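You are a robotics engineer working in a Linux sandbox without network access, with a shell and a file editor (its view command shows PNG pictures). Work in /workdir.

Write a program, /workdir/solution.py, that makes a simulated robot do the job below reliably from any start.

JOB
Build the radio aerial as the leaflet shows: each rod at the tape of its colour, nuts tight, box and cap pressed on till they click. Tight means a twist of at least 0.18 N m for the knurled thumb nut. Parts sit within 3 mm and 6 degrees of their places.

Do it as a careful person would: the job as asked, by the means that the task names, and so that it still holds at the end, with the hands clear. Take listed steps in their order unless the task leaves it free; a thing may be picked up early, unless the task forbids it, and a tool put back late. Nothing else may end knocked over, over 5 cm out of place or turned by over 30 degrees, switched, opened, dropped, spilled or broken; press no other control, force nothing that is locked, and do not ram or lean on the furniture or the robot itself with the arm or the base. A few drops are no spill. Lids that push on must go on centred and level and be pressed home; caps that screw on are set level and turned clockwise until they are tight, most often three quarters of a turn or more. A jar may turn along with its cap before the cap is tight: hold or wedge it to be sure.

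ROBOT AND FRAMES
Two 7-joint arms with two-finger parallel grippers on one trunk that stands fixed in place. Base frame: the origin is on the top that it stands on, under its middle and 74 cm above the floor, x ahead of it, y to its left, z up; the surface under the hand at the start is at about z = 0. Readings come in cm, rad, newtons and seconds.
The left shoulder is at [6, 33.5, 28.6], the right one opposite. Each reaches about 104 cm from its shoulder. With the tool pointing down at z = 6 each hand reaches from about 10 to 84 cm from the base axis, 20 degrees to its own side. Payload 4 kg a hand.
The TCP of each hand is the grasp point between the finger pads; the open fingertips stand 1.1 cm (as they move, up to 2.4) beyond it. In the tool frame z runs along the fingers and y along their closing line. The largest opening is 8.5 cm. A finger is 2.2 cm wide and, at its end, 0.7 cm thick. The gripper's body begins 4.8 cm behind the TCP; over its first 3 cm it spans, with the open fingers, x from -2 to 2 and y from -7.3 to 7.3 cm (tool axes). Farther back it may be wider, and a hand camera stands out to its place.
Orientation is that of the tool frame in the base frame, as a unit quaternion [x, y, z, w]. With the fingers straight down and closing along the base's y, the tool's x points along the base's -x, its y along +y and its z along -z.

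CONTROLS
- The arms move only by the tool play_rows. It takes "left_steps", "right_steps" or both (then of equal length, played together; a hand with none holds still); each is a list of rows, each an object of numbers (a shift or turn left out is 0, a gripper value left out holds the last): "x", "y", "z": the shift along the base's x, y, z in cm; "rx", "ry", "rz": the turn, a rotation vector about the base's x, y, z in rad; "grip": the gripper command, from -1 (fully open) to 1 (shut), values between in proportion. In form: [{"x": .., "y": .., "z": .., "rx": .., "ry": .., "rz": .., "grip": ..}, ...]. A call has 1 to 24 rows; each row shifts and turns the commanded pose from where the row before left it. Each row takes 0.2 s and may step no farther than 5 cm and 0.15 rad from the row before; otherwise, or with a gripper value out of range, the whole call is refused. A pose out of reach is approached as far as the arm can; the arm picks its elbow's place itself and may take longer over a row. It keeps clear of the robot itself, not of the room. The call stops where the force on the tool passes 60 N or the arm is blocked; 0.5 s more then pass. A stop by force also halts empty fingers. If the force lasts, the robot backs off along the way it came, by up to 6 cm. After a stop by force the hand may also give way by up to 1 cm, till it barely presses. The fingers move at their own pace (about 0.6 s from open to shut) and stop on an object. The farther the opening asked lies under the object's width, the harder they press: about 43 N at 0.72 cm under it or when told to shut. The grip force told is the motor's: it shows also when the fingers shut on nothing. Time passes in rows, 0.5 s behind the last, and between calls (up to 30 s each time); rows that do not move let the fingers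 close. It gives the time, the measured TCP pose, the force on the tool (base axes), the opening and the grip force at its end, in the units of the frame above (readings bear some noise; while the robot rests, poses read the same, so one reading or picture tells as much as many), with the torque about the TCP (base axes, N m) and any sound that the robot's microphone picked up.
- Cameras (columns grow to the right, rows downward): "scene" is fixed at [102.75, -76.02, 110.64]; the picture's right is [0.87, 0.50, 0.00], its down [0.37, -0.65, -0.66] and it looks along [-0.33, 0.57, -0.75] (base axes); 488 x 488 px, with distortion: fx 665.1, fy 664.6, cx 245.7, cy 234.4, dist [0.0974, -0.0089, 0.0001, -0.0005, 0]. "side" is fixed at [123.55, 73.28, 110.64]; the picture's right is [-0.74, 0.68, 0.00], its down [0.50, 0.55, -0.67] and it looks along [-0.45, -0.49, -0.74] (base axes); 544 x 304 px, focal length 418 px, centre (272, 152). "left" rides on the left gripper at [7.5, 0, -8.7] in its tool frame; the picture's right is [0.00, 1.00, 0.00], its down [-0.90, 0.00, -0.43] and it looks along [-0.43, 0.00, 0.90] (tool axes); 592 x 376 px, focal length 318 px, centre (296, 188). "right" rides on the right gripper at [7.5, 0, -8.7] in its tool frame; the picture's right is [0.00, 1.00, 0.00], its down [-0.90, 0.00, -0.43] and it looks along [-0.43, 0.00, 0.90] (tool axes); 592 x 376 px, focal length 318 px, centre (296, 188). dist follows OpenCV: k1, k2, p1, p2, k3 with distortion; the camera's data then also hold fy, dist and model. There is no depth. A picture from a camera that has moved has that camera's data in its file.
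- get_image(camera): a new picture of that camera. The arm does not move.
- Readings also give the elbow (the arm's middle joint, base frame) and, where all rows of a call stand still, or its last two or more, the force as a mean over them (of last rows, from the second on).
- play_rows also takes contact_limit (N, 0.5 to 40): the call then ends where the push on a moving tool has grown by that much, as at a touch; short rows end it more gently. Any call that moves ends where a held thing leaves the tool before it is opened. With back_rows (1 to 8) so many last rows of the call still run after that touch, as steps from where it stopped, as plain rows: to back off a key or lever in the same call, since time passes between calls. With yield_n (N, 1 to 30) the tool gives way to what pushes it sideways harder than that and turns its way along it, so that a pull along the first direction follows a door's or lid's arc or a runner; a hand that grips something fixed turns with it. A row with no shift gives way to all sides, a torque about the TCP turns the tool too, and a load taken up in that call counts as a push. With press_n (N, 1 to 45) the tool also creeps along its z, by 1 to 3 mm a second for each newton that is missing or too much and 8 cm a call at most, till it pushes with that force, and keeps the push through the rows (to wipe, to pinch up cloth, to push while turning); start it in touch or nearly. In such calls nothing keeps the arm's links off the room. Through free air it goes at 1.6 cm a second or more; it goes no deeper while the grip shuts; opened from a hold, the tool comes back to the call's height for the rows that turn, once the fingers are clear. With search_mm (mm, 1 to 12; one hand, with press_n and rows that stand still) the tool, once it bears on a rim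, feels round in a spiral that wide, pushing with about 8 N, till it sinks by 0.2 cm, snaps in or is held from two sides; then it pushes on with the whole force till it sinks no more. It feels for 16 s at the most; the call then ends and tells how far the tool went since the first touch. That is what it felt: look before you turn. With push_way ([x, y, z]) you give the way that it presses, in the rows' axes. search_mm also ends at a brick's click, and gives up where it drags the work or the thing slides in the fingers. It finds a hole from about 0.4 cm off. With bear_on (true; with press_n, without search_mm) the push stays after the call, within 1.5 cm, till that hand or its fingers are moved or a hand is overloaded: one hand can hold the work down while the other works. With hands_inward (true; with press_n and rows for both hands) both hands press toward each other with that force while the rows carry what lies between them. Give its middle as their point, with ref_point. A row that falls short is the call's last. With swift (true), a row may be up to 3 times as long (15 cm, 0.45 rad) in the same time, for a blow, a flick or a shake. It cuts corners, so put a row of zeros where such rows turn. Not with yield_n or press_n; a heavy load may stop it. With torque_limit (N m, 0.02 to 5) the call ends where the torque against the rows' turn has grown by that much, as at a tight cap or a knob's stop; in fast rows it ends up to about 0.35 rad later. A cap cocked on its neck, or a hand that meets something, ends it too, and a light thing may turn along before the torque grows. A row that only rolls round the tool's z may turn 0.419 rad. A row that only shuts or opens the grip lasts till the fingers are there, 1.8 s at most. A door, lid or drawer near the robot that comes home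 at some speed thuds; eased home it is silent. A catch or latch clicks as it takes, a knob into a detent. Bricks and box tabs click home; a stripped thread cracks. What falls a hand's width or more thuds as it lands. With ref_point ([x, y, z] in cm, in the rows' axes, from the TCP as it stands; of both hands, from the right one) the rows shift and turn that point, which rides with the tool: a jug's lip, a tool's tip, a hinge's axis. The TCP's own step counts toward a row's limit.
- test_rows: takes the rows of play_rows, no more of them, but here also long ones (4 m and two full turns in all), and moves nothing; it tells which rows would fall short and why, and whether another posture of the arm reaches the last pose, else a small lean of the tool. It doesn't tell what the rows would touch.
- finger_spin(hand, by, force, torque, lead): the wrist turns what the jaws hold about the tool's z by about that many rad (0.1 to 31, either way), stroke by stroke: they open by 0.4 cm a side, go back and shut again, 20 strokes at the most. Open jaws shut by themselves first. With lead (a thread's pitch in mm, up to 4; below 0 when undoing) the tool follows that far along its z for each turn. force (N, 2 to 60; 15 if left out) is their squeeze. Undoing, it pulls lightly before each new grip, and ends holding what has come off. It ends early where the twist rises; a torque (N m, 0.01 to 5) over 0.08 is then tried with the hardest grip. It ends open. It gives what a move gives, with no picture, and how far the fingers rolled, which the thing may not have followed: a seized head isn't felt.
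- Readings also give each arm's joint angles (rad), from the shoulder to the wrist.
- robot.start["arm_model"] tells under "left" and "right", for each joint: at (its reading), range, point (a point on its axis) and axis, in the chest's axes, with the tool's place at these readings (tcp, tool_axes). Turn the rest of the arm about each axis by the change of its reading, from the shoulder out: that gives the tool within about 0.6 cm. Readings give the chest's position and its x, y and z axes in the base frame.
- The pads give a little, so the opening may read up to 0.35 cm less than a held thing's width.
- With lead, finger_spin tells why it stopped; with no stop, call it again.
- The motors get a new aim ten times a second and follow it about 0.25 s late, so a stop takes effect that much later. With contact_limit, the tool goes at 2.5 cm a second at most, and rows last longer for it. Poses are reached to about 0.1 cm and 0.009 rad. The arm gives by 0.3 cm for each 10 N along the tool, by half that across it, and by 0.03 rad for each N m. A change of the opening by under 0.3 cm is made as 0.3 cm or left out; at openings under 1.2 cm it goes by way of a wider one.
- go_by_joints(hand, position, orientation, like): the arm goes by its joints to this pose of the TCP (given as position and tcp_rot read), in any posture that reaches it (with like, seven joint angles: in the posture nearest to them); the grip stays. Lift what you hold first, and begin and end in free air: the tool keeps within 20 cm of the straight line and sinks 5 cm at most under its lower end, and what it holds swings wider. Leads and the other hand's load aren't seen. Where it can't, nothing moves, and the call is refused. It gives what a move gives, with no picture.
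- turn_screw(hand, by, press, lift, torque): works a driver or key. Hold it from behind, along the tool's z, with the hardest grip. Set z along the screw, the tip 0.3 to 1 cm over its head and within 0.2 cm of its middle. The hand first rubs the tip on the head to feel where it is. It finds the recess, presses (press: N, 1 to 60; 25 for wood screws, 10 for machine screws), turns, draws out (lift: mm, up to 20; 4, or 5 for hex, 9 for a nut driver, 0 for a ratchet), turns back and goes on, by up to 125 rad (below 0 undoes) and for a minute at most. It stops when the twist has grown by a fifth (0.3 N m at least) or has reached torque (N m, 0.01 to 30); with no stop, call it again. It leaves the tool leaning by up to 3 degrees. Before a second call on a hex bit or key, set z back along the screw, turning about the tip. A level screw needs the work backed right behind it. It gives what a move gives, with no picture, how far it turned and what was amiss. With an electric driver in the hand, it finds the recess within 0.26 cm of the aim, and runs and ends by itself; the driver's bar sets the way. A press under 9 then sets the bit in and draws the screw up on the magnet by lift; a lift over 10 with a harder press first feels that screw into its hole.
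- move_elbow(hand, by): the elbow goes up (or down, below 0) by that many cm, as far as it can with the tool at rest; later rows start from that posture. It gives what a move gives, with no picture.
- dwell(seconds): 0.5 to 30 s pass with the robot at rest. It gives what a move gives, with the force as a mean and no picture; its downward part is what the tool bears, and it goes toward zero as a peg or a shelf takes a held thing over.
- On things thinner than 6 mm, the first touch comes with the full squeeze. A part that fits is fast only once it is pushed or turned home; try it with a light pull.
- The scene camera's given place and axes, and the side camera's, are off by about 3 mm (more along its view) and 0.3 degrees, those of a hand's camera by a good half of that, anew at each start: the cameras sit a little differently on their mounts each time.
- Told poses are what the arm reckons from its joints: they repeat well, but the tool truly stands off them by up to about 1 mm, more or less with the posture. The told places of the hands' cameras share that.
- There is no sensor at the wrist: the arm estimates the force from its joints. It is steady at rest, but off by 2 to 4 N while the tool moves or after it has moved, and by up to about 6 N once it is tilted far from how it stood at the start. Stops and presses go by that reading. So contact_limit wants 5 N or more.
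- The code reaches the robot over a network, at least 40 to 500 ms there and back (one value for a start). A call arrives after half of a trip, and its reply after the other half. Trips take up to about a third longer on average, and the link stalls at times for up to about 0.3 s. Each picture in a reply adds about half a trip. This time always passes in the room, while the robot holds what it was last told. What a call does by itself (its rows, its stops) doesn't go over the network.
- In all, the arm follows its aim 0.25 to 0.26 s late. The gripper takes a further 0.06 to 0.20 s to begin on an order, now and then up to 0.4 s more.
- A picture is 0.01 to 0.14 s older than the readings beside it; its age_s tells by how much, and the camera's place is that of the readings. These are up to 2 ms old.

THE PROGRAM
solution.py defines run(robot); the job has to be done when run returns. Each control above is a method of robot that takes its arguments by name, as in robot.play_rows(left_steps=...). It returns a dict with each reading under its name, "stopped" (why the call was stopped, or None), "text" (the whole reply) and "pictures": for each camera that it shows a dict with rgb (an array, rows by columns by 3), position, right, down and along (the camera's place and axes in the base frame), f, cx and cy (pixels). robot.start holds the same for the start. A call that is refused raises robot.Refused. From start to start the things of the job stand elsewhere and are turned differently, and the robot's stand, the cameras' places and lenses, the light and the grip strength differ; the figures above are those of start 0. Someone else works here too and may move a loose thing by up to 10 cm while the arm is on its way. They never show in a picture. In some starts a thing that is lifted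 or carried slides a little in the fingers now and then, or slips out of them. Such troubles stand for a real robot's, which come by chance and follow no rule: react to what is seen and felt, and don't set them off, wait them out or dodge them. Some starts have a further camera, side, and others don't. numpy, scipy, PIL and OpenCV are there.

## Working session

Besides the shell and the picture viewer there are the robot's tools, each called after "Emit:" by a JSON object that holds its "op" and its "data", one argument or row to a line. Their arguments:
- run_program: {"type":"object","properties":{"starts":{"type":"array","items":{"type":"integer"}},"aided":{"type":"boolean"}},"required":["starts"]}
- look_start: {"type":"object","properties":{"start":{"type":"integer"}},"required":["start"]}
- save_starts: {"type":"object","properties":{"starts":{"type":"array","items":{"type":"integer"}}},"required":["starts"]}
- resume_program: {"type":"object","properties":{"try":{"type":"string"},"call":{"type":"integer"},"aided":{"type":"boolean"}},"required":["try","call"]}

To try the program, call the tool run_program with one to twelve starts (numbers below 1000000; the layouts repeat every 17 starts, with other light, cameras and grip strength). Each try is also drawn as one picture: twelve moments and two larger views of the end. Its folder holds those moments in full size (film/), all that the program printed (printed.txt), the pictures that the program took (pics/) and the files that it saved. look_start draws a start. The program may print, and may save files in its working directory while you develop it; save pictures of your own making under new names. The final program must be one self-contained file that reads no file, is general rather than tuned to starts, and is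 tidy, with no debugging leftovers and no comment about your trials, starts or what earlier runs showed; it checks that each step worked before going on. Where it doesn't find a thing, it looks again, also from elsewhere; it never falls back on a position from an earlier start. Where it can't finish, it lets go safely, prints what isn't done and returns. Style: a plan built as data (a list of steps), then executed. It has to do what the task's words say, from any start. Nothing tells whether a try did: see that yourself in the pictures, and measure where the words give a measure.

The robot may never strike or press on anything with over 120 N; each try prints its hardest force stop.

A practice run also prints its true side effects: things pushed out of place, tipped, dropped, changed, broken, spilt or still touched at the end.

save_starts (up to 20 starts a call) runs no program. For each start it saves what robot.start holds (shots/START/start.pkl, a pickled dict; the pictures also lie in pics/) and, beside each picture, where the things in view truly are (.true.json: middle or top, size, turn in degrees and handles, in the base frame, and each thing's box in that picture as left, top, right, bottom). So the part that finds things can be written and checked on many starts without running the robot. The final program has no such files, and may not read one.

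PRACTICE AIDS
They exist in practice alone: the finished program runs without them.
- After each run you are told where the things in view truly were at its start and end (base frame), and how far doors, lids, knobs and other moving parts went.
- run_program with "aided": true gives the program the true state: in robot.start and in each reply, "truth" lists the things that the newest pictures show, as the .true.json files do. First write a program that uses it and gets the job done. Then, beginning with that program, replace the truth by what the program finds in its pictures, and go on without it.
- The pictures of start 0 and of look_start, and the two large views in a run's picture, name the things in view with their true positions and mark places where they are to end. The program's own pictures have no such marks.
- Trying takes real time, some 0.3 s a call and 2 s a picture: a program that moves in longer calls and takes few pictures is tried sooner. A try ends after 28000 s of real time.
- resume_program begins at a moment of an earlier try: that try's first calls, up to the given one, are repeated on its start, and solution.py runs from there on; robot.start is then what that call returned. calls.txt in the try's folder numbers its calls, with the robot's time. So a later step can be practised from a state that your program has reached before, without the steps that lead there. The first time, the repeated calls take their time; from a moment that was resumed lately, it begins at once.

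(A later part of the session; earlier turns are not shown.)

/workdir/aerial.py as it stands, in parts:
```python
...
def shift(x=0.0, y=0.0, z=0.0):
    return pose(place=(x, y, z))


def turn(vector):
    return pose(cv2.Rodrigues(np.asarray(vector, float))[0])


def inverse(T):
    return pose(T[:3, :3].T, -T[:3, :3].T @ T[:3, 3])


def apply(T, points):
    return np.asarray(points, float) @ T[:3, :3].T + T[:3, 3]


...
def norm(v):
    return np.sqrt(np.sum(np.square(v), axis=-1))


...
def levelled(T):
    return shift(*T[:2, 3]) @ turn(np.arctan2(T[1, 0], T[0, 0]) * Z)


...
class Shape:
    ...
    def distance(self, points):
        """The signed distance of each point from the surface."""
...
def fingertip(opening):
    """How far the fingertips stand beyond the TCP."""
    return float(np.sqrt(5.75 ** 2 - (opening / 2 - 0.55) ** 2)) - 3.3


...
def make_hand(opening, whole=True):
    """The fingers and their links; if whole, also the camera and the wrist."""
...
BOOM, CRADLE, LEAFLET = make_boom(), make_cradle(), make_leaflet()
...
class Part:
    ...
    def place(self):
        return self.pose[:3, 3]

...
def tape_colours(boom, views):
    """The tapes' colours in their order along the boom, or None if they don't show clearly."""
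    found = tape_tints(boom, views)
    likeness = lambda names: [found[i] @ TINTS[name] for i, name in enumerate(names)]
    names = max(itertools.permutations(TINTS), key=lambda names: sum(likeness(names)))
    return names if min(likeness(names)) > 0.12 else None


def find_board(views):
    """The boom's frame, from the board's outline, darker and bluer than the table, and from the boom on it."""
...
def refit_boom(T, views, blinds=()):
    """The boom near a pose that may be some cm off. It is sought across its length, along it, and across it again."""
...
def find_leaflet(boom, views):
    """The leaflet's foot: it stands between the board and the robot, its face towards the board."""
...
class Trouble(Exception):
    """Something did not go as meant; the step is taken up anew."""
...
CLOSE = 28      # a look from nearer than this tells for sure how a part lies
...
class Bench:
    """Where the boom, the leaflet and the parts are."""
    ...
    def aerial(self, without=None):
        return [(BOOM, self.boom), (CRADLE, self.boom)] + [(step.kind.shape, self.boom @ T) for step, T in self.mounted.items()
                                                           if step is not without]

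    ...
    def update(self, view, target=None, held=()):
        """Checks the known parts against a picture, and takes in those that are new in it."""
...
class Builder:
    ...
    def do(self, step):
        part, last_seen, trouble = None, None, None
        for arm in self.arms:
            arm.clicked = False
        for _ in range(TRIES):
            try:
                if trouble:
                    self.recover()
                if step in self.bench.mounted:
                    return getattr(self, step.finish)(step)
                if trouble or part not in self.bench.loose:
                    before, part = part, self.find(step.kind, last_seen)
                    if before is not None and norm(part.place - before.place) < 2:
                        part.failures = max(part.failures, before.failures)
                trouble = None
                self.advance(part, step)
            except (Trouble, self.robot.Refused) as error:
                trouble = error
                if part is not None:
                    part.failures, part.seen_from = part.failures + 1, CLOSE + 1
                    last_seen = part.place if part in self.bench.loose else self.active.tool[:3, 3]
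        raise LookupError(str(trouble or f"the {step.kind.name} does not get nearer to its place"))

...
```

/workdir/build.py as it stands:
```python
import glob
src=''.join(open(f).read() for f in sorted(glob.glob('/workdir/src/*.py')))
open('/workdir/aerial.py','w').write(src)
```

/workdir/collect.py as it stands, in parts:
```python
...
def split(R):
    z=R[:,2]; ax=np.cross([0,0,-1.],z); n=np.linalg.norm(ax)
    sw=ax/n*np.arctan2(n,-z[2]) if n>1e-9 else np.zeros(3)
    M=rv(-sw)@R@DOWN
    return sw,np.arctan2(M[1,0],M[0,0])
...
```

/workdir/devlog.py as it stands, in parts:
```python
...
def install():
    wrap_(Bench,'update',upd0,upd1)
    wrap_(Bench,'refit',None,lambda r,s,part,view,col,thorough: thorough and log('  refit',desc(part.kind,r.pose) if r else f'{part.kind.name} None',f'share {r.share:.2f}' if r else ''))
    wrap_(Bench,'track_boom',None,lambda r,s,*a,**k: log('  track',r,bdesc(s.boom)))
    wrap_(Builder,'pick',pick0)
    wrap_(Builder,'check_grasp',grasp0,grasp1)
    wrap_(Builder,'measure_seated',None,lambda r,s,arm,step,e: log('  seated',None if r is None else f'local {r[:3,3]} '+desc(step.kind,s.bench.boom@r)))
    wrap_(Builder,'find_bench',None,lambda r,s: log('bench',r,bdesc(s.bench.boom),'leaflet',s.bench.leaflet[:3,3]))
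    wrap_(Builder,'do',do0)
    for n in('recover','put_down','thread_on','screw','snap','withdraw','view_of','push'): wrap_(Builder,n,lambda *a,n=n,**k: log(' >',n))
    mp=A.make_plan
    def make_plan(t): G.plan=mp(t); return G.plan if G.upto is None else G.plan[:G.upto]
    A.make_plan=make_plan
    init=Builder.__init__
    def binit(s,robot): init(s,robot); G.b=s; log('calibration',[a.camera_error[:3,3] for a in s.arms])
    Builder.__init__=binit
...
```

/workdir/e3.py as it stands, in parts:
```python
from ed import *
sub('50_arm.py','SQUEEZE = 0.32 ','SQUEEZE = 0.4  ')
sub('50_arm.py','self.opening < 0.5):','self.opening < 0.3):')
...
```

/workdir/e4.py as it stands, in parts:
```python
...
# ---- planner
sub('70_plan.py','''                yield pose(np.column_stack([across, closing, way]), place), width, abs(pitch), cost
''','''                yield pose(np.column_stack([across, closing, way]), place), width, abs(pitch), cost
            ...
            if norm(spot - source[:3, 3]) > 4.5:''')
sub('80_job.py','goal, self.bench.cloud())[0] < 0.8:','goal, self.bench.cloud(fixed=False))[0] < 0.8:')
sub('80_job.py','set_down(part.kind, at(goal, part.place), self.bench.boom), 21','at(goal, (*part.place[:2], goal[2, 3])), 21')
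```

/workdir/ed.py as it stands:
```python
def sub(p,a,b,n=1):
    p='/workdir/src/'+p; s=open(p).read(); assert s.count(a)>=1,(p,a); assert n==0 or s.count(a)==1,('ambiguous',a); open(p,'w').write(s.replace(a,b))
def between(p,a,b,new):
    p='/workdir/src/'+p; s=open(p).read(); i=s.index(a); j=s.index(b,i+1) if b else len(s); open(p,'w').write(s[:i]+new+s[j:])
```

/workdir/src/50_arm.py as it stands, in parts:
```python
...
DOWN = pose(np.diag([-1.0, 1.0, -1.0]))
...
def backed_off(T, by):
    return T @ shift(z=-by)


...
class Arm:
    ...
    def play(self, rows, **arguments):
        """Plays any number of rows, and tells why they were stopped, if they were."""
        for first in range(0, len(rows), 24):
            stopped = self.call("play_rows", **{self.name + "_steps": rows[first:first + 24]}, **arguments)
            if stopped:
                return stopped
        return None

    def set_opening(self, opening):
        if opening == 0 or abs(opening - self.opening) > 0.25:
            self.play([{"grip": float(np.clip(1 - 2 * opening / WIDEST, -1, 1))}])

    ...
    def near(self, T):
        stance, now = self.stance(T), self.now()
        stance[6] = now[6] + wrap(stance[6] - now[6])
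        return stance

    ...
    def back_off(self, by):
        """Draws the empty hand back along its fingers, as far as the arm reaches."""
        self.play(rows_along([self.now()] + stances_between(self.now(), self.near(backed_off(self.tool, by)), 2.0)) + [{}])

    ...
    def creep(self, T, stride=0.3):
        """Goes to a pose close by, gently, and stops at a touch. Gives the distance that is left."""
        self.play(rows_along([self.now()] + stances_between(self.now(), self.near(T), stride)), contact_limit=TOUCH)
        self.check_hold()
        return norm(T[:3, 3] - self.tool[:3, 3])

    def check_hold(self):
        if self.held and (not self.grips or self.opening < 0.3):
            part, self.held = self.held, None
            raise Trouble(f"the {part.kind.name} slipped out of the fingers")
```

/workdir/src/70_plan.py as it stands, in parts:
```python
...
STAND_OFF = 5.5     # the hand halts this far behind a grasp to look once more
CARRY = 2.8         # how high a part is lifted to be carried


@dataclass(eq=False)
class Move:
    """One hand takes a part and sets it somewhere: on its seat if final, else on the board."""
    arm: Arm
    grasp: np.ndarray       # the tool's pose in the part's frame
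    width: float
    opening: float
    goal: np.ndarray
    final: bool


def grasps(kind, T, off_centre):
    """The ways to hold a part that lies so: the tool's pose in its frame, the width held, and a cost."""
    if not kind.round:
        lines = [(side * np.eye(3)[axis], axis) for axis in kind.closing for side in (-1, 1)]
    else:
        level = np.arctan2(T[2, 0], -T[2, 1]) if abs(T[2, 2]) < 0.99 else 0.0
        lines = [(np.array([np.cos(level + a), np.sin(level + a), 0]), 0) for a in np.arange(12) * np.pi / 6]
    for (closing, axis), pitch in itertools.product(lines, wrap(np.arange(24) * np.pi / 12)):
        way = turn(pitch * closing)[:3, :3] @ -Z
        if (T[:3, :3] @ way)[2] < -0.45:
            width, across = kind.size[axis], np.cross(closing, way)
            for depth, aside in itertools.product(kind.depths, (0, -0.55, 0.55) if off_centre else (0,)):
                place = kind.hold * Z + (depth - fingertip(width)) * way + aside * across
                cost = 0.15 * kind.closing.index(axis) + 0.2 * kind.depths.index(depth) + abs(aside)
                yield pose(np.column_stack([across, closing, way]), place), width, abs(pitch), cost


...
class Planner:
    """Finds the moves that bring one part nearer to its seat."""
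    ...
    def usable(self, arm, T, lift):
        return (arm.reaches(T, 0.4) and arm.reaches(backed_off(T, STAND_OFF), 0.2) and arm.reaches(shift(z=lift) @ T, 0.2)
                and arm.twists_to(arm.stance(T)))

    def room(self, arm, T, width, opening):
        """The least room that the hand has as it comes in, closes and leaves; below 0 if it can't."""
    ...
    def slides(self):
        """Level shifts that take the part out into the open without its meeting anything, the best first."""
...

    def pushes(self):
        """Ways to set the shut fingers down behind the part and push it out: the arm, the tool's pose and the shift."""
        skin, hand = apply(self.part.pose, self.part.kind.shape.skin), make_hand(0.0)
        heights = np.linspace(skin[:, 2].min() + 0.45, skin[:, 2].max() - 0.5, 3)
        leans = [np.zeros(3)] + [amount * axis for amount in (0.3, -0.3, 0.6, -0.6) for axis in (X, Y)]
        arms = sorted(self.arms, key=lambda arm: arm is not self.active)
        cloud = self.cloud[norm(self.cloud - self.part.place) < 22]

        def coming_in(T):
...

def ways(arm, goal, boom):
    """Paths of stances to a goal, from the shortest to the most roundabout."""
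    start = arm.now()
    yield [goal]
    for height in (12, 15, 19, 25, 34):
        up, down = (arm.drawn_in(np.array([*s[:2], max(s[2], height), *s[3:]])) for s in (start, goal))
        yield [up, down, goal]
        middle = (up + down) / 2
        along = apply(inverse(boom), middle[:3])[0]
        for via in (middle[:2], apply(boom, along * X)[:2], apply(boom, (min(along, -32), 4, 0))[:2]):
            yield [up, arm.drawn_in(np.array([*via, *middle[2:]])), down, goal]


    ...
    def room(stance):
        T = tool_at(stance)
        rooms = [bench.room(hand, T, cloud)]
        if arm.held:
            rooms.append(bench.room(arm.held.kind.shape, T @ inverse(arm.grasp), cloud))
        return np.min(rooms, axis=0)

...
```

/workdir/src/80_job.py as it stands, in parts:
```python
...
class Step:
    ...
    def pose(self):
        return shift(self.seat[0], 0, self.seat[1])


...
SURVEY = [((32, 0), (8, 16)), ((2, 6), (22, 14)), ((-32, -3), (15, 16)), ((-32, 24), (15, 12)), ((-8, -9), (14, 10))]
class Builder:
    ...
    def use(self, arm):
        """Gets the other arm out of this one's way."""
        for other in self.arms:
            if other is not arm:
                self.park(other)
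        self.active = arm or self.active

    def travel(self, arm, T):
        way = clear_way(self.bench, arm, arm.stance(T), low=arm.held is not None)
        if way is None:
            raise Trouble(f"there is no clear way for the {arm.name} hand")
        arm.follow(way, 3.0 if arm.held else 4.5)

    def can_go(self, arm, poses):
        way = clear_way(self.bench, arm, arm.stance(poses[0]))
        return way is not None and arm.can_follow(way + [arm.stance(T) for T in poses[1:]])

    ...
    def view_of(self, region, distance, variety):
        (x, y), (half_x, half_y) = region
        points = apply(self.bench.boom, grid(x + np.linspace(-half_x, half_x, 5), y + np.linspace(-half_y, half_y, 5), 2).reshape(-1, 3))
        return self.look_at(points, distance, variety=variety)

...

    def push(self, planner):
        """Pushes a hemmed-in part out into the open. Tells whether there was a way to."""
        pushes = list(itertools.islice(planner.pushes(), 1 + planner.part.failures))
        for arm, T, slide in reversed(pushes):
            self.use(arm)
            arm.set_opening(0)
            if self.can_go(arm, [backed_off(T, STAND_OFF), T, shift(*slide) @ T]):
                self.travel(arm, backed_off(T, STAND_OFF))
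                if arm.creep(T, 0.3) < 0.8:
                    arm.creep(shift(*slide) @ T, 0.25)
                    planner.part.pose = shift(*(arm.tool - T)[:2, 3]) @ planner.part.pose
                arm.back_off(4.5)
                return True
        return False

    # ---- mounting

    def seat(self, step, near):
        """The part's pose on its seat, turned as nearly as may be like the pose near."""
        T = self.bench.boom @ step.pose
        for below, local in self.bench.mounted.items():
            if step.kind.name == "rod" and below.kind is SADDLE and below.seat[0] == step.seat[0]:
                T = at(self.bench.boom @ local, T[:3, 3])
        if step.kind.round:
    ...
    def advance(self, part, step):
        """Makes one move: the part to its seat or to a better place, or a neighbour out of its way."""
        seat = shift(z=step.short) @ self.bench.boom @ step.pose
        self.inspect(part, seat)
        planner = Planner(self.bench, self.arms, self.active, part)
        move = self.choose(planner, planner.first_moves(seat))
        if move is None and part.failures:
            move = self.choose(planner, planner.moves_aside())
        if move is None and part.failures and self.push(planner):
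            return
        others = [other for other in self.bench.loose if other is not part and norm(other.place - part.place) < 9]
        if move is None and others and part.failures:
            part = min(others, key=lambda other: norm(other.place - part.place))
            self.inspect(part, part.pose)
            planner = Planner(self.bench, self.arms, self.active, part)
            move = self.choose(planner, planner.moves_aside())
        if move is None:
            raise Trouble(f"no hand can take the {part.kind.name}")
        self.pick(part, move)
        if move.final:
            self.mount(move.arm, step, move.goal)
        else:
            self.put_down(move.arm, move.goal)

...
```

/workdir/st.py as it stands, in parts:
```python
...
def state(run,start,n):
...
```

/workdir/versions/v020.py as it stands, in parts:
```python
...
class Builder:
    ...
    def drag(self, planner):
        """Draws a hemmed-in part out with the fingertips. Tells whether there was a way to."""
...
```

```bash
cd /workdir; cat > e.py <<'E'
from ed import *
between('70_plan.py','    def pushes(self):','def ways(arm','''    def fits_in(self, T, cloud):
        """Whether the shut fingers have room to come in to this pose."""
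        return all(min(self.bench.room(make_hand(0.0), backed_off(T, back), cloud)) > 0.2 for back in APPROACH)

    def sweeps(self, tips, on_top):
        """For each slide, one way to make it with the shut fingers; tips gives the tool's poses to begin at, by the slide's heading."""
        arms = sorted(self.arms, key=lambda arm: arm is not self.active)
        cloud = self.cloud[norm(self.cloud - self.part.place) < 22]

        @lru_cache(maxsize=None)
        def starts(heading):
            return [U for T in tips(turn(heading * Z)) for U in (T, T @ turn(np.pi * Z)) if self.fits_in(U, cloud)]

        for slide in self.slides():
            for T in starts(round(np.arctan2(slide[1], slide[0]), 3)):
                end = shift(*slide) @ T
                arm = next((arm for arm in arms if self.usable(arm, T, 0) and self.usable(arm, end, 0)), None)
                if arm and self.fits_in(end, self.cloud) and all(
                        min(self.bench.room(make_hand(0.0), shift(*(share * slide)) @ T, self.cloud)) > 0.2 for share in (0.2, 0.4, 0.6, 0.8)):
                    yield Sweep(arm, T, slide, on_top)
                    break

    def pushes(self):
        """Sweeps with the fingers set down behind the part."""
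        skin = apply(self.part.pose, self.part.kind.shape.skin)
        heights = np.linspace(skin[:, 2].min() + 0.45, skin[:, 2].max() - 0.5, 3)

        def misses_part(T):
            return all(make_hand(0.0).distance(apply(inverse(backed_off(T, back)), skin[::3])).min() > 0.25 for back in APPROACH)

        def tips(heading):
            for aside, height, lean, twist in itertools.product((0, 0.8, -0.8), heights, LEANS, (0, np.pi / 2)):
                T = shift(*self.part.place[:2], height) @ heading @ shift(y=aside) @ turn(lean) @ turn(twist * Z) @ DOWN
                behind = (shift(*(-back * heading[:3, 0])) @ backed_off(T, fingertip(0)) for back in np.arange(1, 5, 0.25))
                yield from itertools.islice(filter(misses_part, behind), 1)

        return self.sweeps(tips, False)

    def drags(self):
        """Sweeps with the fingers set down on top of the part."""
        top = apply(self.part.pose, self.part.kind.shape.skin)[:, 2].max() - 0.2

        def tips(heading):
            for lean, ahead, twist in itertools.product(LEANS, (0, 0.6), np.arange(4) * np.pi / 4):
                T = shift(*self.part.place[:2], top) @ heading @ shift(ahead) @ turn(lean) @ turn(twist * Z) @ DOWN
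                yield backed_off(T, fingertip(0))

        return self.sweeps(tips, True)


''')
sub('70_plan.py','''CARRY = 2.8         # how high a part is lifted to be carried
''','''CARRY = 2.8         # how high a part is lifted to be carried
APPROACH = (0, 1.5, 3, STAND_OFF)
LEANS = [np.zeros(3)] + [amount * axis for amount in (0.3, -0.3, 0.6, -0.6) for axis in (X, Y)]
''')
sub('70_plan.py','''def grasps(kind, T, off_centre):''','''@dataclass(eq=False)
class Sweep:
    """One hand, with its fingers shut, slides a part along the ground: from behind it, or bearing on its top."""
    arm: Arm
    start: np.ndarray
    slide: np.ndarray
    on_top: bool


def grasps(kind, T, off_centre):''')
between('80_job.py','    def push(self, planner):','    # ---- mounting','''    def sweep_out(self, planner):
        """Slides a hemmed-in part out into the open, another way each time. Tells whether there was a way to."""
        part = planner.part
        for sweeps in (planner.pushes, planner.drags)[::1 if part.failures % 2 else -1]:
            for sweep in reversed(list(itertools.islice(sweeps(), 1 + part.failures // 2))):
                arm, T, end = sweep.arm, sweep.start, shift(*sweep.slide) @ sweep.start
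                self.use(arm)
                arm.set_opening(0)
                if self.can_go(arm, [backed_off(T, STAND_OFF), T, end]):
                    self.travel(arm, backed_off(T, STAND_OFF))
                    if arm.creep(T, 0.3) < 0.8:
                        if sweep.on_top:
                            arm.drag(sweep.slide)
                        else:
                            arm.creep(end, 0.25)
                        part.pose = shift(*(arm.tool - T)[:2, 3]) @ part.pose
                    arm.back_off(4.5)
                    part.failures, part.seen_from = part.failures + 1, CLOSE + 1
                    return True
        return False

''')
sub('80_job.py','self.push(planner)','self.sweep_out(planner)')
sub('50_arm.py','''    def check_hold(self):''','''    def drag(self, slide):
        """Bears lightly on what lies under the fingertips, and draws it along."""
        count = int(norm(slide) / 0.4) + 1
        self.play([{}] * 4 + [{"x": float(slide[0] / count), "y": float(slide[1] / count)}] * count, press_n=8, push_way=[0, 0, -1])

    def check_hold(self):''')
E
python3 e.py; python3 build.py; sed -i "s/'view_of','push')/'view_of','sweep_out')/" devlog.py; cat > q5.py <<'E'
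from rp import *
b,arm,v=state(31,75,163)
p=near(b,(40.7,-14.8))
pl=Planner(b.bench,b.arms,b.active,p)
t=time.time()
for s in itertools.islice(pl.drags(),4): print(s.arm.name,s.start[:3,3],s.start[:3,2],s.slide,time.time()-t)
print(list(pl.pushes()),time.time()-t)
E
python3 q5.py; cat t6.py; ls runs/031_start75/st/*step*; cat stress_solution.py
```

```text
left [ 40.76  -14.827   5.284] [ 0.  0. -1.] [-5.543  2.296  0.   ] 1.0162107944488525
left [ 40.76  -14.827   5.284] [ 0.  0. -1.] [-2.679  6.467  0.   ] 1.7355875968933105
left [ 40.76  -14.827   5.284] [ 0.  0. -1.] [-4.95  4.95  0.  ] 2.51842999458313
left [ 40.76  -14.827   5.284] [ 0.  0. -1.] [-6.467  2.679  0.   ] 2.5449461936950684
[] 11.07521390914917
from rp import *
for run,s,n,k in [(23,44,147,SADDLE),(19,45,420,BOX),(25,45,467,BOX)]:
    b,arm,v=state(run,s,n); b.bench.cradle=levelled(b.bench.boom); p=[p for p in b.bench.loose if p.kind is k][0]
    t=time.time(); pl=Planner(b.bench,b.arms,b.active,p); print(desc(k,p.pose),pl.is_covered(),len(pl.slides()),np.array(pl.slides()[:12])[:,:2].round(1).tolist())
    for a,T,sl in itertools.islice(pl.pushes(),5): print(a.name,T[:3,3],T[:3,2],sl,round(time.time()-t,1))
    print(time.time()-t)
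runs/031_start75/st/0020_step.pkl
runs/031_start75/st/0072_step.pkl
runs/031_start75/st/0094_step.pkl
runs/031_start75/st/0154_step.pkl
import os,sys
os.environ["OMP_NUM_THREADS"]=os.environ["OPENBLAS_NUM_THREADS"]="1"
sys.path.insert(0,"/workdir")
import devlog, stress
def run(robot):
    stress.setup(dict(saddle=0.35,rod=0.5,nut=0.5,box=0.6,cap=0.6)); devlog.run(robot)
```

```bash
cd /workdir; cat > e.py <<'E'
from ed import *
between('80_job.py','''        for variety in range(3):
            views = fixed + [self.view_of''','''        raise Trouble("the tapes' colours''','''        for variety in range(3):
            survey = [self.view_of(region, 42 - 4 * variety, variety) for region in SURVEY]
            rough = find_board(fixed + survey) if variety else self.bench.boom
            if rough is not None:
                boom = levelled(refit_boom(rough, survey, [(CRADLE, rough)]).pose)
                tapes = tape_colours(boom, survey)
                if tapes:
                    self.bench = Bench(boom, find_leaflet(boom, fixed + survey))
                    for view in survey:
                        self.bench.update(view)
                    return tapes
''')
E
python3 e.py; python3 build.py; grep -c . q4.out; grep "BAD\|NONE\|EXC\|None\|no truth" q4.out; ./mk "resume='/workdir/runs/031_start75/st/0154_step.pkl',upto=4"
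```

```text
69
shots/1045/start.pkl err [-0.14 -0.13] dyaw -0.3 None 18s
shots/1051/start.pkl err [0.03 0.07] dyaw -0.2 None 18s
```

Emit:
{"op": "resume_program", "data": {
  "try": "031_start75",
  "call": 154,
  "aided": true
}}

```text
start 75: the program ran to its end; ended at 539 s after 57 calls; force stops 0; side effects: none; picture: runs/035_start75/film.png
truly, at the start (base frame, cm): rod saddle middle [49.2, -31.5, 2.0], turned 130.0 degrees; red-tipped rod middle [78.5, 17.7, 2.6], turned 45.0 degrees; rod saddle middle [40.4, -12.4, 2.0], turned 3.0 degrees; yellow-tipped rod middle [71.7, 10.9, 2.6], turned 45.0 degrees; rod saddle middle [54.9, -22.0, 2.0], turned -54.0 degrees; green-tipped rod middle [81.9, 21.1, 2.6], turned 45.0 degrees; rod saddle middle [9.1, -7.5, 1.1], turned -123.0 degrees; blue-tipped rod middle [75.1, 14.3, 2.6], turned 45.0 degrees; knurled thumb nut middle [39.8, -38.1, 1.6], turned 13.0 degrees; knurled thumb nut middle [41.2, -26.3, 1.6], turned 68.0 degrees; knurled thumb nut middle [34.2, -23.8, 1.6], turned 152.0 degrees; knurled thumb nut middle [34.9, -16.8, 1.6], turned -45.0 degrees; feed box middle [29.7, -33.8, 2.7], turned 167.0 degrees; weather cap middle [33.6, -41.6, 1.9], turned -98.0 degrees; aerial leaflet middle [30.8, 14.1, 13.3], turned 35.0 degrees; aerial boom middle [53.7, -7.1, 5.3], turned 45.0 degrees
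truly, at the end (base frame, cm): rod saddle middle [41.7, -19.0, 4.8], turned 45.0 degrees; red-tipped rod middle [78.5, 17.7, 2.6], turned 45.0 degrees; rod saddle middle [65.8, 4.9, 4.8], turned 44.0 degrees; yellow-tipped rod middle [71.7, 10.9, 2.6], turned 45.0 degrees; rod saddle middle [48.8, -11.9, 4.8], turned 45.0 degrees; green-tipped rod middle [81.9, 21.1, 2.6], turned 45.0 degrees; rod saddle middle [57.3, -3.6, 4.8], turned -135.0 degrees; blue-tipped rod middle [75.1, 14.3, 2.6], turned 45.0 degrees; knurled thumb nut middle [39.8, -38.1, 1.6], turned 13.0 degrees; knurled thumb nut middle [41.2, -26.3, 1.6], turned 68.0 degrees; knurled thumb nut middle [34.2, -23.8, 1.6], turned 152.0 degrees; knurled thumb nut middle [44.6, -2.2, 1.6], turned -46.0 degrees; feed box middle [29.7, -33.8, 2.7], turned 167.0 degrees; weather cap middle [33.6, -41.6, 1.9], turned -98.0 degrees; jar of marmalade middle [52.3, 60.8, 17.0], turned -55.0 degrees; jar of rosella jam middle [45.3, 67.9, 17.0], turned -55.0 degrees
```

```bash
cd /workdir; cut -c1-175 runs/035_start75/log.txt | head -50; ls runs | tail -5; cat L
```

```text
 154    0.0 calibration [array([-0.19,  0.08,  0.27]), array([ 0.01,  0.  , -0.11])]
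 154    0.0 ==== STEP saddle at the blue tape cpu 1
 156  397.9    . play_r l 23  p [ 49.55 -11.27  11.01] F [-0.2, 1.1, 2.2] w 3.64 g 0.1 q7 2.059  
 157  399.0    . play_r l 1  p [ 49.56 -11.27  11.02] F [-0.2, 1.1, 2.0] w 6.04 g 0.0 q7 2.058  
 158  399.0   refit saddle [ 40.73 -14.84   1.98] yaw 19 tilt 0  (err [-0.07  0.06 -0.02] true yaw 19.0 tilt 0) share 0.80
 158  399.0  > sweep_out
 159  431.2    . play_r l 1  p [ 49.56 -11.27  11.01] F [-0.2, 1.0, 2.1] w 0.0 g 37.9 q7 2.059  
 161  436.1    . play_r l 20  p [ 40.84 -14.88  10.72] F [-1.4, 0.8, 0.4] w 0.0 g 37.5 q7 0.33  
 162  440.6    . play_r l 19 {'contact_limit': 6.0} p [ 40.88 -14.94   5.23] F [-1.2, 0.4, 1.2] w 0.0 g 37.6 q7 0.354  
 163  445.7    . play_r l 22 {'press_n': 8, 'push_way': [0, 0, -1]} p [38.33 -8.86  3.27] F [1.6, -5.2, 6.3] w 0.0 g 41.4 q7 0.403  
 164  447.1    . play_r l 4  p [38.17 -8.35  7.31] F [0.5, 0.6, -0.4] w 0.0 g 37.8 q7 0.389  
 166  451.0    . play_r l 14  p [38.21 -8.91 12.9 ] F [-0.3, 0.8, 0.0] w 0.0 g 38.1 q7 -1.134  
 167  452.5    . play_r l 1  p [38.21 -8.92 12.87] F [-0.4, 0.9, 0.0] w 5.96 g 0.1 q7 -1.133  
 168  452.5   refit saddle None 
 168  452.5   - gone saddle [38.26 -8.82  1.98] yaw 19 tilt 0  (err [-1.54  3.58 -0.72] true yaw 23.0 tilt 90)
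 168  452.5   + new saddle [ 39.79 -12.41   2.69] yaw -157 tilt 90  (err [-0.01 -0.01 -0.01] true yaw 23.0 tilt 90)
 168  452.5 TROUBLE the saddle is not where it was @ inspect < advance < do
 168  452.5  > recover
 170  458.2    . play_r l 3  p [ 35.95 -14.65  14.74] F [-0.3, 2.0, 0.1] w 5.96 g 0.1 q7 -1.196  
 171  458.2   refit saddle [ 39.74 -12.42   2.69] yaw -157 tilt 90  (err [-0.06 -0.02 -0.01] true yaw 23.0 tilt 90) share 0.82
 172  466.5    . play_r l 22  p [44.69 50.66 37.97] F [-0.9, -0.2, -0.4] w 5.96 g 0.0 q7 1.873  
 173  466.5 pick right to [51.62  4.98  1.99] saddle [ 39.74 -12.42   2.69] yaw -157 tilt 90  (err [-0.06 -0.02 -0.01] true yaw 23.0 tilt 90) lean 30/60 open 4.2 width 2.6
 174  468.0    . play_r r 1  p [ 44.73 -50.5   38.06] F [-0.7, -0.7, -2.4] w 4.24 g 0.0 q7 1.751  
 175  471.4    . play_r r 13  p [38.1  -8.83  9.09] F [0.9, -0.3, -1.1] w 4.24 g 0.0 q7 0.476  
 176  471.4   refit saddle [ 39.97 -12.5    2.69] yaw -157 tilt 90  (err [ 0.17 -0.1  -0.01] true yaw 23.0 tilt 90) share 0.63
 177  473.2    . play_r r 2  p [38.4  -9.18  8.67] F [-0.1, -0.8, -0.1] w 4.24 g 0.1 q7 0.475  
 178  476.2    . play_r r 12 {'contact_limit': 6.0} p [ 39.5  -11.45   4.35] F [0.1, -0.2, 0.2] w 4.24 g 0.0 q7 0.428  
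 179  477.9    . play_r r 1  p [ 39.5  -11.46   4.34] F [-0.1, 0.1, -0.2] w 2.6 g 19.9 q7 0.426  
 180  479.4    . play_r r 4  p [ 39.53 -11.46   7.19] F [0.4, -1.2, -2.7] w 2.6 g 20.0 q7 0.475  
 180  479.4  > put_down
 181  485.0    . play_r r 23  p [50.31  3.9   5.88] F [-0.8, 2.2, -3.7] w 2.6 g 19.8 q7 -0.543  
 182  485.0   grasp moved [ 0.02 -0.    0.  ] [-0.03 -0.07  0.05] saddle [51.58  4.9   4.82] yaw 135 tilt 1  (err [ 0.18 -0.2   0.02] true yaw -45.0 tilt 1)
 183  486.5    . play_r r 2  p [50.31  3.98  4.5 ] F [-1.2, -1.4, -4.1] w 2.6 g 19.9 q7 -0.543  
 184  489.3    . play_r r 9 {'contact_limit': 6.0} p [50.39  3.99  3.12] F [-2.0, 0.4, -3.6] w 2.6 g 20.2 q7 -0.534 STOP stopped in row 9 (right hand): the force on the tool c
 185  490.4    . play_r r 1  p [50.39  3.98  3.11] F [-1.9, 0.4, -3.8] w 3.64 g 0.1 q7 -0.534  
 186  491.9    . play_r r 4  p [47.02  0.63  5.83] F [-2.0, -0.2, -2.4] w 3.64 g 0.0 q7 -0.482  
 188  494.9    . play_r r 8  p [46.95 -2.76 11.03] F [-0.8, 0.8, -1.9] w 3.64 g 0.0 q7 -1.466  
 189  496.0    . play_r r 1  p [46.94 -2.76 11.02] F [-0.7, 0.8, -1.8] w 6.04 g 0.1 q7 -1.466  
 190  496.0   refit saddle [51.67  5.04  1.98] yaw 135 tilt 0  (err [ 0.17 -0.16 -0.02] true yaw -45.0 tilt 0) share 0.79
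 191  501.3    . play_r r 14  p [ 44.6  -50.4   38.04] F [-0.9, -1.0, -1.2] w 6.04 g 0.1 q7 -1.061  
 192  501.3 pick left final saddle [51.67  5.04  1.98] yaw 135 tilt 0  (err [ 0.17 -0.16 -0.02] true yaw -45.0 tilt 0) lean 0/0 open 5.2 width 3.6
 193  502.7    . play_r l 1  p [44.7  50.63 37.95] F [-0.5, -0.5, -0.5] w 5.16 g 0.1 q7 1.869  
 194  507.6    . play_r l 20  p [51.76  5.07  9.37] F [-1.7, 0.6, 0.7] w 5.16 g 0.0 q7 0.492  
 195  507.6   refit saddle [51.43  5.18  1.99] yaw 135 tilt 0  (err [-0.07 -0.02 -0.01] true yaw -45.0 tilt 0) share 0.75
 196  509.4    . play_r l 2  p [51.49  5.15  8.82] F [-1.2, 0.6, 1.4] w 5.16 g 0.1 q7 0.496  
 197  512.4    . play_r l 12 {'contact_limit': 6.0} p [51.45  5.13  3.84] F [-1.4, 0.6, 1.2] w 5.16 g 0.0 q7 0.524  
 198  513.7    . play_r l 1  p [51.46  5.12  3.88] F [-1.1, 0.6, 1.6] w 3.6 g 20.0 q7 0.524  
 199  515.2    . play_r l 4  p [51.53  5.13  6.74] F [0.1, -0.2, -0.3] w 3.6 g 19.6 q7 0.508  
 199  515.2  > thread_on
 200  519.7    . play_r l 18  p [65.83  4.9  11.52] F [-0.9, 0.7, 0.1] w 3.6 g 19.9 q7 -0.935  
031_start76
031_start77
031_start78
031_start80
035_start75
#!/bin/bash
# L run start [from to] : log without the call lines ; with -c all lines
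f=/workdir/runs/$(printf %03d $((10#$1)))_start$2/log.txt
if [ "$5" = c ]; then awk -v a=${3:-0} -v b=${4:-99999} '$1>=a&&$1<=b' $f | cut -c1-230; else awk -v a=${3:-0} -v b=${4:-99999} '$1>=a&&$1<=b' $f | grep -v '    \. ' | cut -c1-200; fi
```

```bash
cd /workdir; kill -- -$(cat /tmp/bash_jobs.1000/aa6ee95355a5/pid); grep -c . q4.out; grep "BAD\|NONE\|EXC\|None\|no truth" q4.out; ./mk "upto=0"
```

```text
129
shots/1045/start.pkl err [-0.14 -0.13] dyaw -0.3 None 18s
shots/1051/start.pkl err [0.03 0.07] dyaw -0.2 None 18s
runs/027_start53/st/start.pkl err [0.01 0.05] dyaw 0.2 None 19s
```

Emit:
{"op": "run_program", "data": {
  "starts": [76,80,1045,1051,1033,1034],
  "aided": true
}}

```text
start 76: the program ran to its end; ended at 63 s after 22 calls; force stops 0; side effects: none; picture: runs/036_start76/film.png
truly, at the start (base frame, cm): rod saddle middle [53.4, -0.7, 2.0], turned 95.0 degrees; red-tipped rod middle [58.0, 53.0, 2.6], turned 90.0 degrees; rod saddle middle [73.5, -8.8, 2.0], turned -49.0 degrees; yellow-tipped rod middle [58.0, 43.4, 2.6], turned 90.0 degrees; rod saddle middle [64.3, 1.0, 2.0], turned -77.0 degrees; green-tipped rod middle [58.0, 57.8, 2.6], turned 90.0 degrees; rod saddle middle [51.3, 4.6, 2.0], turned -160.0 degrees; blue-tipped rod middle [58.0, 48.2, 2.6], turned 90.0 degrees; knurled thumb nut middle [69.8, -16.6, 1.6], turned -62.0 degrees; knurled thumb nut middle [61.5, -15.5, 1.6], turned 90.0 degrees; knurled thumb nut middle [54.5, -15.5, 1.6], turned 90.0 degrees; knurled thumb nut middle [44.7, -16.4, 1.6], turned 121.0 degrees; feed box middle [52.5, -24.3, 2.7], turned 2.0 degrees; weather cap middle [65.2, -21.2, 1.9], turned 111.0 degrees; aerial leaflet middle [28.7, 21.5, 13.3], turned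 95.0 degrees; aerial boom middle [58.0, 18.0, 5.3], turned 90.0 degrees
truly, at the end (base frame, cm): rod saddle middle [53.4, -0.7, 2.0], turned 95.0 degrees; red-tipped rod middle [58.0, 53.0, 2.6], turned 90.0 degrees; rod saddle middle [73.5, -8.8, 2.0], turned -49.0 degrees; yellow-tipped rod middle [58.0, 43.4, 2.6], turned 90.0 degrees; rod saddle middle [64.3, 1.0, 2.0], turned -77.0 degrees; green-tipped rod middle [58.0, 57.8, 2.6], turned 90.0 degrees; rod saddle middle [51.3, 4.6, 2.0], turned -160.0 degrees; blue-tipped rod middle [58.0, 48.2, 2.6], turned 90.0 degrees; knurled thumb nut middle [69.8, -16.6, 1.6], turned -62.0 degrees; knurled thumb nut middle [61.5, -15.5, 1.6], turned 90.0 degrees; knurled thumb nut middle [54.5, -15.5, 1.6], turned 90.0 degrees; knurled thumb nut middle [44.7, -16.4, 1.6], turned 121.0 degrees; feed box middle [52.5, -24.3, 2.7], turned 2.0 degrees; weather cap middle [65.2, -21.2, 1.9], turned 111.0 degrees; jar of marmalade middle [9.0, 65.0, 17.0], turned -10.0 degrees; aerial leaflet middle [28.7, 21.5, 13.3], turned 95.0 degrees
The aerial is built.

start 80: the program ran to its end; ended at 60 s after 22 calls; force stops 0; side effects: none; picture: runs/036_start80/film.png
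truly, at the start (base frame, cm): rod saddle middle [68.8, 0.0, 2.0], turned 50.0 degrees; red-tipped rod middle [53.0, 48.0, 2.6], turned 90.0 degrees; rod saddle middle [50.9, -18.6, 2.0], turned 64.0 degrees; yellow-tipped rod middle [53.0, 38.4, 2.6], turned 90.0 degrees; rod saddle middle [58.2, -2.2, 2.0], turned 161.0 degrees; green-tipped rod middle [53.0, 52.8, 2.6], turned 90.0 degrees; rod saddle middle [22.0, -9.8, 1.1], turned -92.0 degrees; blue-tipped rod middle [53.0, 43.2, 2.6], turned 90.0 degrees; knurled thumb nut middle [68.1, -21.6, 1.6], turned -14.0 degrees; knurled thumb nut middle [55.9, -22.0, 1.6], turned -86.0 degrees; knurled thumb nut middle [51.5, -13.4, 1.6], turned -123.0 degrees; knurled thumb nut middle [43.6, -11.6, 1.6], turned 178.0 degrees; feed box middle [45.5, -30.8, 2.5], turned -160.0 degrees; weather cap middle [56.1, -32.6, 1.2], turned 179.0 degrees; aerial boom middle [53.0, 13.0, 5.3], turned 90.0 degrees; aerial leaflet middle [23.7, 23.1, 13.3], turned 89.0 degrees
truly, at the end (base frame, cm): rod saddle middle [68.8, 0.0, 2.0], turned 50.0 degrees; red-tipped rod middle [53.0, 48.0, 2.6], turned 90.0 degrees; rod saddle middle [50.9, -18.6, 2.0], turned 64.0 degrees; yellow-tipped rod middle [53.0, 38.4, 2.6], turned 90.0 degrees; rod saddle middle [58.2, -2.2, 2.0], turned 161.0 degrees; green-tipped rod middle [53.0, 52.8, 2.6], turned 90.0 degrees; rod saddle middle [22.0, -9.8, 1.1], turned -92.0 degrees; blue-tipped rod middle [53.0, 43.2, 2.6], turned 90.0 degrees; knurled thumb nut middle [68.1, -21.6, 1.6], turned -14.0 degrees; knurled thumb nut middle [55.9, -22.0, 1.6], turned -86.0 degrees; knurled thumb nut middle [51.5, -13.4, 1.6], turned -123.0 degrees; knurled thumb nut middle [43.6, -11.6,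 1.6], turned 178.0 degrees; feed box middle [45.5, -30.8, 2.5], turned -160.0 degrees; weather cap middle [56.1, -32.6, 1.2], turned 179.0 degrees
The aerial is built.

start 1045: the program ran to its end; ended at 68 s after 23 calls; force stops 0; side effects: none; picture: runs/036_start1045/film.png
truly, at the start (base frame, cm): rod saddle middle [53.4, -0.7, 2.0], turned 95.0 degrees; red-tipped rod middle [58.0, 53.0, 2.6], turned 90.0 degrees; rod saddle middle [73.5, -8.8, 2.0], turned -49.0 degrees; yellow-tipped rod middle [58.0, 43.4, 2.6], turned 90.0 degrees; rod saddle middle [64.3, 1.0, 2.0], turned -77.0 degrees; green-tipped rod middle [58.0, 57.8, 2.6], turned 90.0 degrees; rod saddle middle [51.3, 4.6, 2.0], turned -160.0 degrees; blue-tipped rod middle [58.0, 48.2, 2.6], turned 90.0 degrees; knurled thumb nut middle [69.8, -16.6, 1.6], turned -62.0 degrees; knurled thumb nut middle [61.5, -15.5, 1.6], turned 90.0 degrees; knurled thumb nut middle [54.5, -15.5, 1.6], turned 90.0 degrees; knurled thumb nut middle [44.7, -16.4, 1.6], turned 121.0 degrees; feed box middle [52.5, -24.3, 2.7], turned 2.0 degrees; weather cap middle [65.2, -21.2, 1.9], turned 111.0 degrees; aerial leaflet middle [28.7, 21.5, 13.3], turned 95.0 degrees; aerial boom middle [58.0, 18.0, 5.3], turned 90.0 degrees
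truly, at the end (base frame, cm): rod saddle middle [53.4, -0.7, 2.0], turned 95.0 degrees; red-tipped rod middle [58.0, 53.0, 2.6], turned 90.0 degrees; rod saddle middle [73.5, -8.8, 2.0], turned -49.0 degrees; yellow-tipped rod middle [58.0, 43.4, 2.6], turned 90.0 degrees; rod saddle middle [64.3, 1.0, 2.0], turned -77.0 degrees; green-tipped rod middle [58.0, 57.8, 2.6], turned 90.0 degrees; rod saddle middle [51.3, 4.6, 2.0], turned -160.0 degrees; blue-tipped rod middle [58.0, 48.2, 2.6], turned 90.0 degrees; knurled thumb nut middle [69.8, -16.6, 1.6], turned -62.0 degrees; knurled thumb nut middle [61.5, -15.5, 1.6], turned 90.0 degrees; knurled thumb nut middle [54.5, -15.5, 1.6], turned 90.0 degrees; knurled thumb nut middle [44.7, -16.4, 1.6], turned 121.0 degrees; feed box middle [52.5, -24.3, 2.7], turned 2.0 degrees; weather cap middle [65.2, -21.2, 1.9], turned 111.0 degrees; jar of marmalade middle [9.0, 65.0, 17.0], turned -10.0 degrees; aerial leaflet middle [28.7, 21.5, 13.3], turned 95.0 degrees
The aerial is built.

start 1051: the program ran to its end; ended at 63 s after 22 calls; force stops 0; side effects: none; picture: runs/036_start1051/film.png
truly, at the start (base frame, cm): rod saddle middle [59.6, -6.8, 2.0], turned -77.0 degrees; red-tipped rod middle [58.0, 53.0, 2.6], turned 90.0 degrees; rod saddle middle [58.5, -22.2, 2.0], turned -169.0 degrees; yellow-tipped rod middle [58.0, 43.4, 2.6], turned 90.0 degrees; rod saddle middle [62.7, -1.7, 2.0], turned 121.0 degrees; green-tipped rod middle [58.0, 57.8, 2.6], turned 90.0 degrees; rod saddle middle [43.2, -20.3, 2.0], turned 23.0 degrees; blue-tipped rod middle [58.0, 48.2, 2.6], turned 90.0 degrees; knurled thumb nut middle [73.3, -18.8, 1.6], turned 35.0 degrees; knurled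 thumb nut middle [59.3, -14.8, 1.6], turned 41.0 degrees; knurled thumb nut middle [54.5, -15.5, 1.6], turned 90.0 degrees; knurled thumb nut middle [46.4, -2.9, 1.6], turned 120.0 degrees; feed box middle [53.0, -21.5, 3.4], turned 90.0 degrees; weather cap middle [64.9, -24.6, 1.9], turned 56.0 degrees; aerial leaflet middle [29.1, 24.1, 13.3], turned 88.0 degrees; aerial boom middle [58.0, 18.0, 5.3], turned 90.0 degrees
truly, at the end (base frame, cm): rod saddle middle [59.6, -6.8, 2.0], turned -77.0 degrees; red-tipped rod middle [58.0, 53.0, 2.6], turned 90.0 degrees; rod saddle middle [58.5, -22.2, 2.0], turned -169.0 degrees; yellow-tipped rod middle [58.0, 43.4, 2.6], turned 90.0 degrees; rod saddle middle [62.7, -1.7, 2.0], turned 121.0 degrees; green-tipped rod middle [58.0, 57.8, 2.6], turned 90.0 degrees; rod saddle middle [43.2, -20.3, 2.0], turned 23.0 degrees; blue-tipped rod middle [58.0, 48.2, 2.6], turned 90.0 degrees; knurled thumb nut middle [73.3, -18.8, 1.6], turned 35.0 degrees; knurled thumb nut middle [59.3, -14.8, 1.6], turned 41.0 degrees; knurled thumb nut middle [54.5, -15.5, 1.6], turned 90.0 degrees; knurled thumb nut middle [46.4, -2.9, 1.6], turned 120.0 degrees; feed box middle [53.0, -21.5, 3.4], turned 90.0 degrees; weather cap middle [64.9, -24.6, 1.9], turned 56.0 degrees; aerial leaflet middle [29.1, 24.1, 13.3], turned 88.0 degrees; jar of marmalade middle [9.0, 65.0, 17.0], turned -10.0 degrees
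The aerial is built.

start 1033: the program ran to its end; ended at 57 s after 21 calls; force stops 0; side effects: none; picture: runs/036_start1033/film.png
truly, at the start (base frame, cm): rod saddle middle [71.9, -19.1, 2.0], turned 158.0 degrees; red-tipped rod middle [58.0, 43.0, 2.6], turned 90.0 degrees; rod saddle middle [73.8, 3.3, 2.0], turned 143.0 degrees; yellow-tipped rod middle [58.0, 33.4, 2.6], turned 90.0 degrees; rod saddle middle [68.0, 1.2, 2.0], turned 6.0 degrees; green-tipped rod middle [58.0, 47.8, 2.6], turned 90.0 degrees; rod saddle middle [45.8, -8.7, 2.0], turned -89.0 degrees; blue-tipped rod middle [58.0, 38.2, 2.6], turned 90.0 degrees; knurled thumb nut middle [68.5, -25.5, 1.6], turned 90.0 degrees; knurled thumb nut middle [62.0, -26.9, 1.6], turned 173.0 degrees; knurled thumb nut middle [56.1, -22.0, 1.6], turned 70.0 degrees; knurled thumb nut middle [26.3, -23.7, 0.7], turned -16.0 degrees; feed box middle [53.0, -31.5, 3.4], turned 90.0 degrees; weather cap middle [63.0, -31.5, 1.9], turned 90.0 degrees; aerial leaflet middle [27.7, 12.4, 13.3], turned 96.0 degrees; aerial boom middle [58.0, 8.0, 5.3], turned 90.0 degrees
truly, at the end (base frame, cm): rod saddle middle [71.9, -19.1, 2.0], turned 158.0 degrees; red-tipped rod middle [58.0, 43.0, 2.6], turned 90.0 degrees; rod saddle middle [73.8, 3.3, 2.0], turned 143.0 degrees; yellow-tipped rod middle [58.0, 33.4, 2.6], turned 90.0 degrees; rod saddle middle [68.0, 1.2, 2.0], turned 6.0 degrees; green-tipped rod middle [58.0, 47.8, 2.6], turned 90.0 degrees; rod saddle middle [45.8, -8.7, 2.0], turned -89.0 degrees; blue-tipped rod middle [58.0, 38.2, 2.6], turned 90.0 degrees; knurled thumb nut middle [68.5, -25.5, 1.6], turned 90.0 degrees; knurled thumb nut middle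 [62.0, -26.9, 1.6], turned 173.0 degrees; knurled thumb nut middle [56.1, -22.0, 1.6], turned 70.0 degrees; knurled thumb nut middle [26.3, -23.7, 0.7], turned -16.0 degrees; feed box middle [53.0, -31.5, 3.4], turned 90.0 degrees; weather cap middle [63.0, -31.5, 1.9], turned 90.0 degrees; jar of marmalade middle [9.0, 55.0, 17.0], turned -10.0 degrees
The aerial is built.

start 1034: the program ran to its end; ended at 60 s after 22 calls; force stops 0; side effects: none; picture: runs/036_start1034/film.png
truly, at the start (base frame, cm): rod saddle middle [59.6, -6.8, 2.0], turned -77.0 degrees; red-tipped rod middle [58.0, 53.0, 2.6], turned 90.0 degrees; rod saddle middle [58.5, -22.2, 2.0], turned -169.0 degrees; yellow-tipped rod middle [58.0, 43.4, 2.6], turned 90.0 degrees; rod saddle middle [62.7, -1.7, 2.0], turned 121.0 degrees; green-tipped rod middle [58.0, 57.8, 2.6], turned 90.0 degrees; rod saddle middle [43.2, -20.3, 2.0], turned 23.0 degrees; blue-tipped rod middle [58.0, 48.2, 2.6], turned 90.0 degrees; knurled thumb nut middle [73.3, -18.8, 1.6], turned 35.0 degrees; knurled thumb nut middle [59.3, -14.8, 1.6], turned 41.0 degrees; knurled thumb nut middle [54.5, -15.5, 1.6], turned 90.0 degrees; knurled thumb nut middle [46.4, -2.9, 1.6], turned 120.0 degrees; feed box middle [53.0, -21.5, 3.4], turned 90.0 degrees; weather cap middle [64.9, -24.6, 1.9], turned 56.0 degrees; aerial leaflet middle [29.1, 24.1, 13.3], turned 88.0 degrees; aerial boom middle [58.0, 18.0, 5.3], turned 90.0 degrees
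truly, at the end (base frame, cm): rod saddle middle [59.6, -6.8, 2.0], turned -77.0 degrees; red-tipped rod middle [58.0, 53.0, 2.6], turned 90.0 degrees; rod saddle middle [58.5, -22.2, 2.0], turned -169.0 degrees; yellow-tipped rod middle [58.0, 43.4, 2.6], turned 90.0 degrees; rod saddle middle [62.7, -1.7, 2.0], turned 121.0 degrees; green-tipped rod middle [58.0, 57.8, 2.6], turned 90.0 degrees; rod saddle middle [43.2, -20.3, 2.0], turned 23.0 degrees; blue-tipped rod middle [58.0, 48.2, 2.6], turned 90.0 degrees; knurled thumb nut middle [73.3, -18.8, 1.6], turned 35.0 degrees; knurled thumb nut middle [59.3, -14.8, 1.6], turned 41.0 degrees; knurled thumb nut middle [54.5, -15.5, 1.6], turned 90.0 degrees; knurled thumb nut middle [46.4, -2.9, 1.6], turned 120.0 degrees; feed box middle [53.0, -21.5, 3.4], turned 90.0 degrees; weather cap middle [64.9, -24.6, 1.9], turned 56.0 degrees; aerial leaflet middle [29.1, 24.1, 13.3], turned 88.0 degrees; jar of marmalade middle [9.0, 65.0, 17.0], turned -10.0 degrees
The aerial is built.
```

```bash
cd /workdir; grep -h " bench \|TROUBLE\|CRASH" runs/036_*/log.txt | cut -c1-170; python3 - <<'E'
import ast,sys
src=open('/workdir/aerial.py').read(); t=ast.parse(src)
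names=[n.name for n in ast.walk(t) if isinstance(n,(ast.FunctionDef,ast.ClassDef))]+[x.id for n in t.body if isinstance(n,ast.Assign) for tg in n.targets for x in ast.walk(tg) if isinstance(x,ast.Name)]
import re
print([n for n in set(names) if len(re.findall(r'\b'+n+r'\b',src))<2], len(src.split('\n')))
E
python3 -m pyflakes aerial.py 2>&1 | head; cp aerial.py solution.py; cp aerial.py versions/v37.py
```

```text
  20   36.4 bench ('red', 'yellow', 'green', 'blue') boom [57.98  8.09  0.  ] yaw 89.87 true [58.0, 8.0, 5.3] 90.0 0 leaflet [37.06 13.15  0.07]
  21   41.7 bench ('red', 'yellow', 'green', 'blue') boom [58.05 17.95  0.  ] yaw 89.68 true [58.0, 18.0, 5.3] 90.0 0 leaflet [38.52 23.72  0.2 ]
  22   45.5 bench ('red', 'yellow', 'green', 'blue') boom [58.06 18.05  0.  ] yaw 89.99 true [58.0, 18.0, 5.3] 90.0 0 leaflet [38.   22.4   0.07]
  21   41.0 bench ('red', 'yellow', 'green', 'blue') boom [57.95 18.    0.  ] yaw 89.99 true [58.0, 18.0, 5.3] 90.0 0 leaflet [38.17 23.8   0.09]
  21   41.0 bench ('red', 'yellow', 'green', 'blue') boom [57.89 17.94  0.  ] yaw 89.84 true [58.0, 18.0, 5.3] 90.0 0 leaflet [37.87 22.15 -0.13]
  21   41.7 bench ('red', 'yellow', 'green', 'blue') boom [53.01 12.86  0.  ] yaw 89.92 true [53.0, 13.0, 5.3] 90.0 0 leaflet [33.18 22.87  0.1 ]
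['run'] 2073
python3.13: No module named pyflakes
```

```bash
cd /workdir; cat > e.py <<'E'
from ed import *
sub('80_job.py','''                trouble = error
''','''                print(f"{step.name.capitalize()}: {error}.")
                trouble = error
''')
E
python3 e.py; python3 build.py; cp aerial.py solution.py; cp aerial.py versions/v37.py; head -40 solution.py
```

```text
"""Builds the radio aerial: saddles, rods, thumb nuts, feed box and weather cap.

Lengths are in cm and angles in rad. Poses are 4 x 4 matrices. The boom's frame lies on the
table under the boom's middle, with x along it towards the rod rack and z up.
"""
import copy
import heapq
import itertools
from collections import Counter
from dataclasses import dataclass
from functools import cached_property, lru_cache

import cv2
import numpy as np
from scipy.spatial.transform import Rotation

X, Y, Z = np.eye(3)


# ---------------------------------------------------------------- poses

def pose(rotation=None, place=(0, 0, 0)):
    T = np.eye(4)
    if rotation is not None:
        T[:3, :3] = rotation
    T[:3, 3] = place
    return T


def shift(x=0.0, y=0.0, z=0.0):
    return pose(place=(x, y, z))


def turn(vector):
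    return pose(cv2.Rodrigues(np.asarray(vector, float))[0])


def inverse(T):
    return pose(T[:3, :3].T, -T[:3, :3].T @ T[:3, 3])
```

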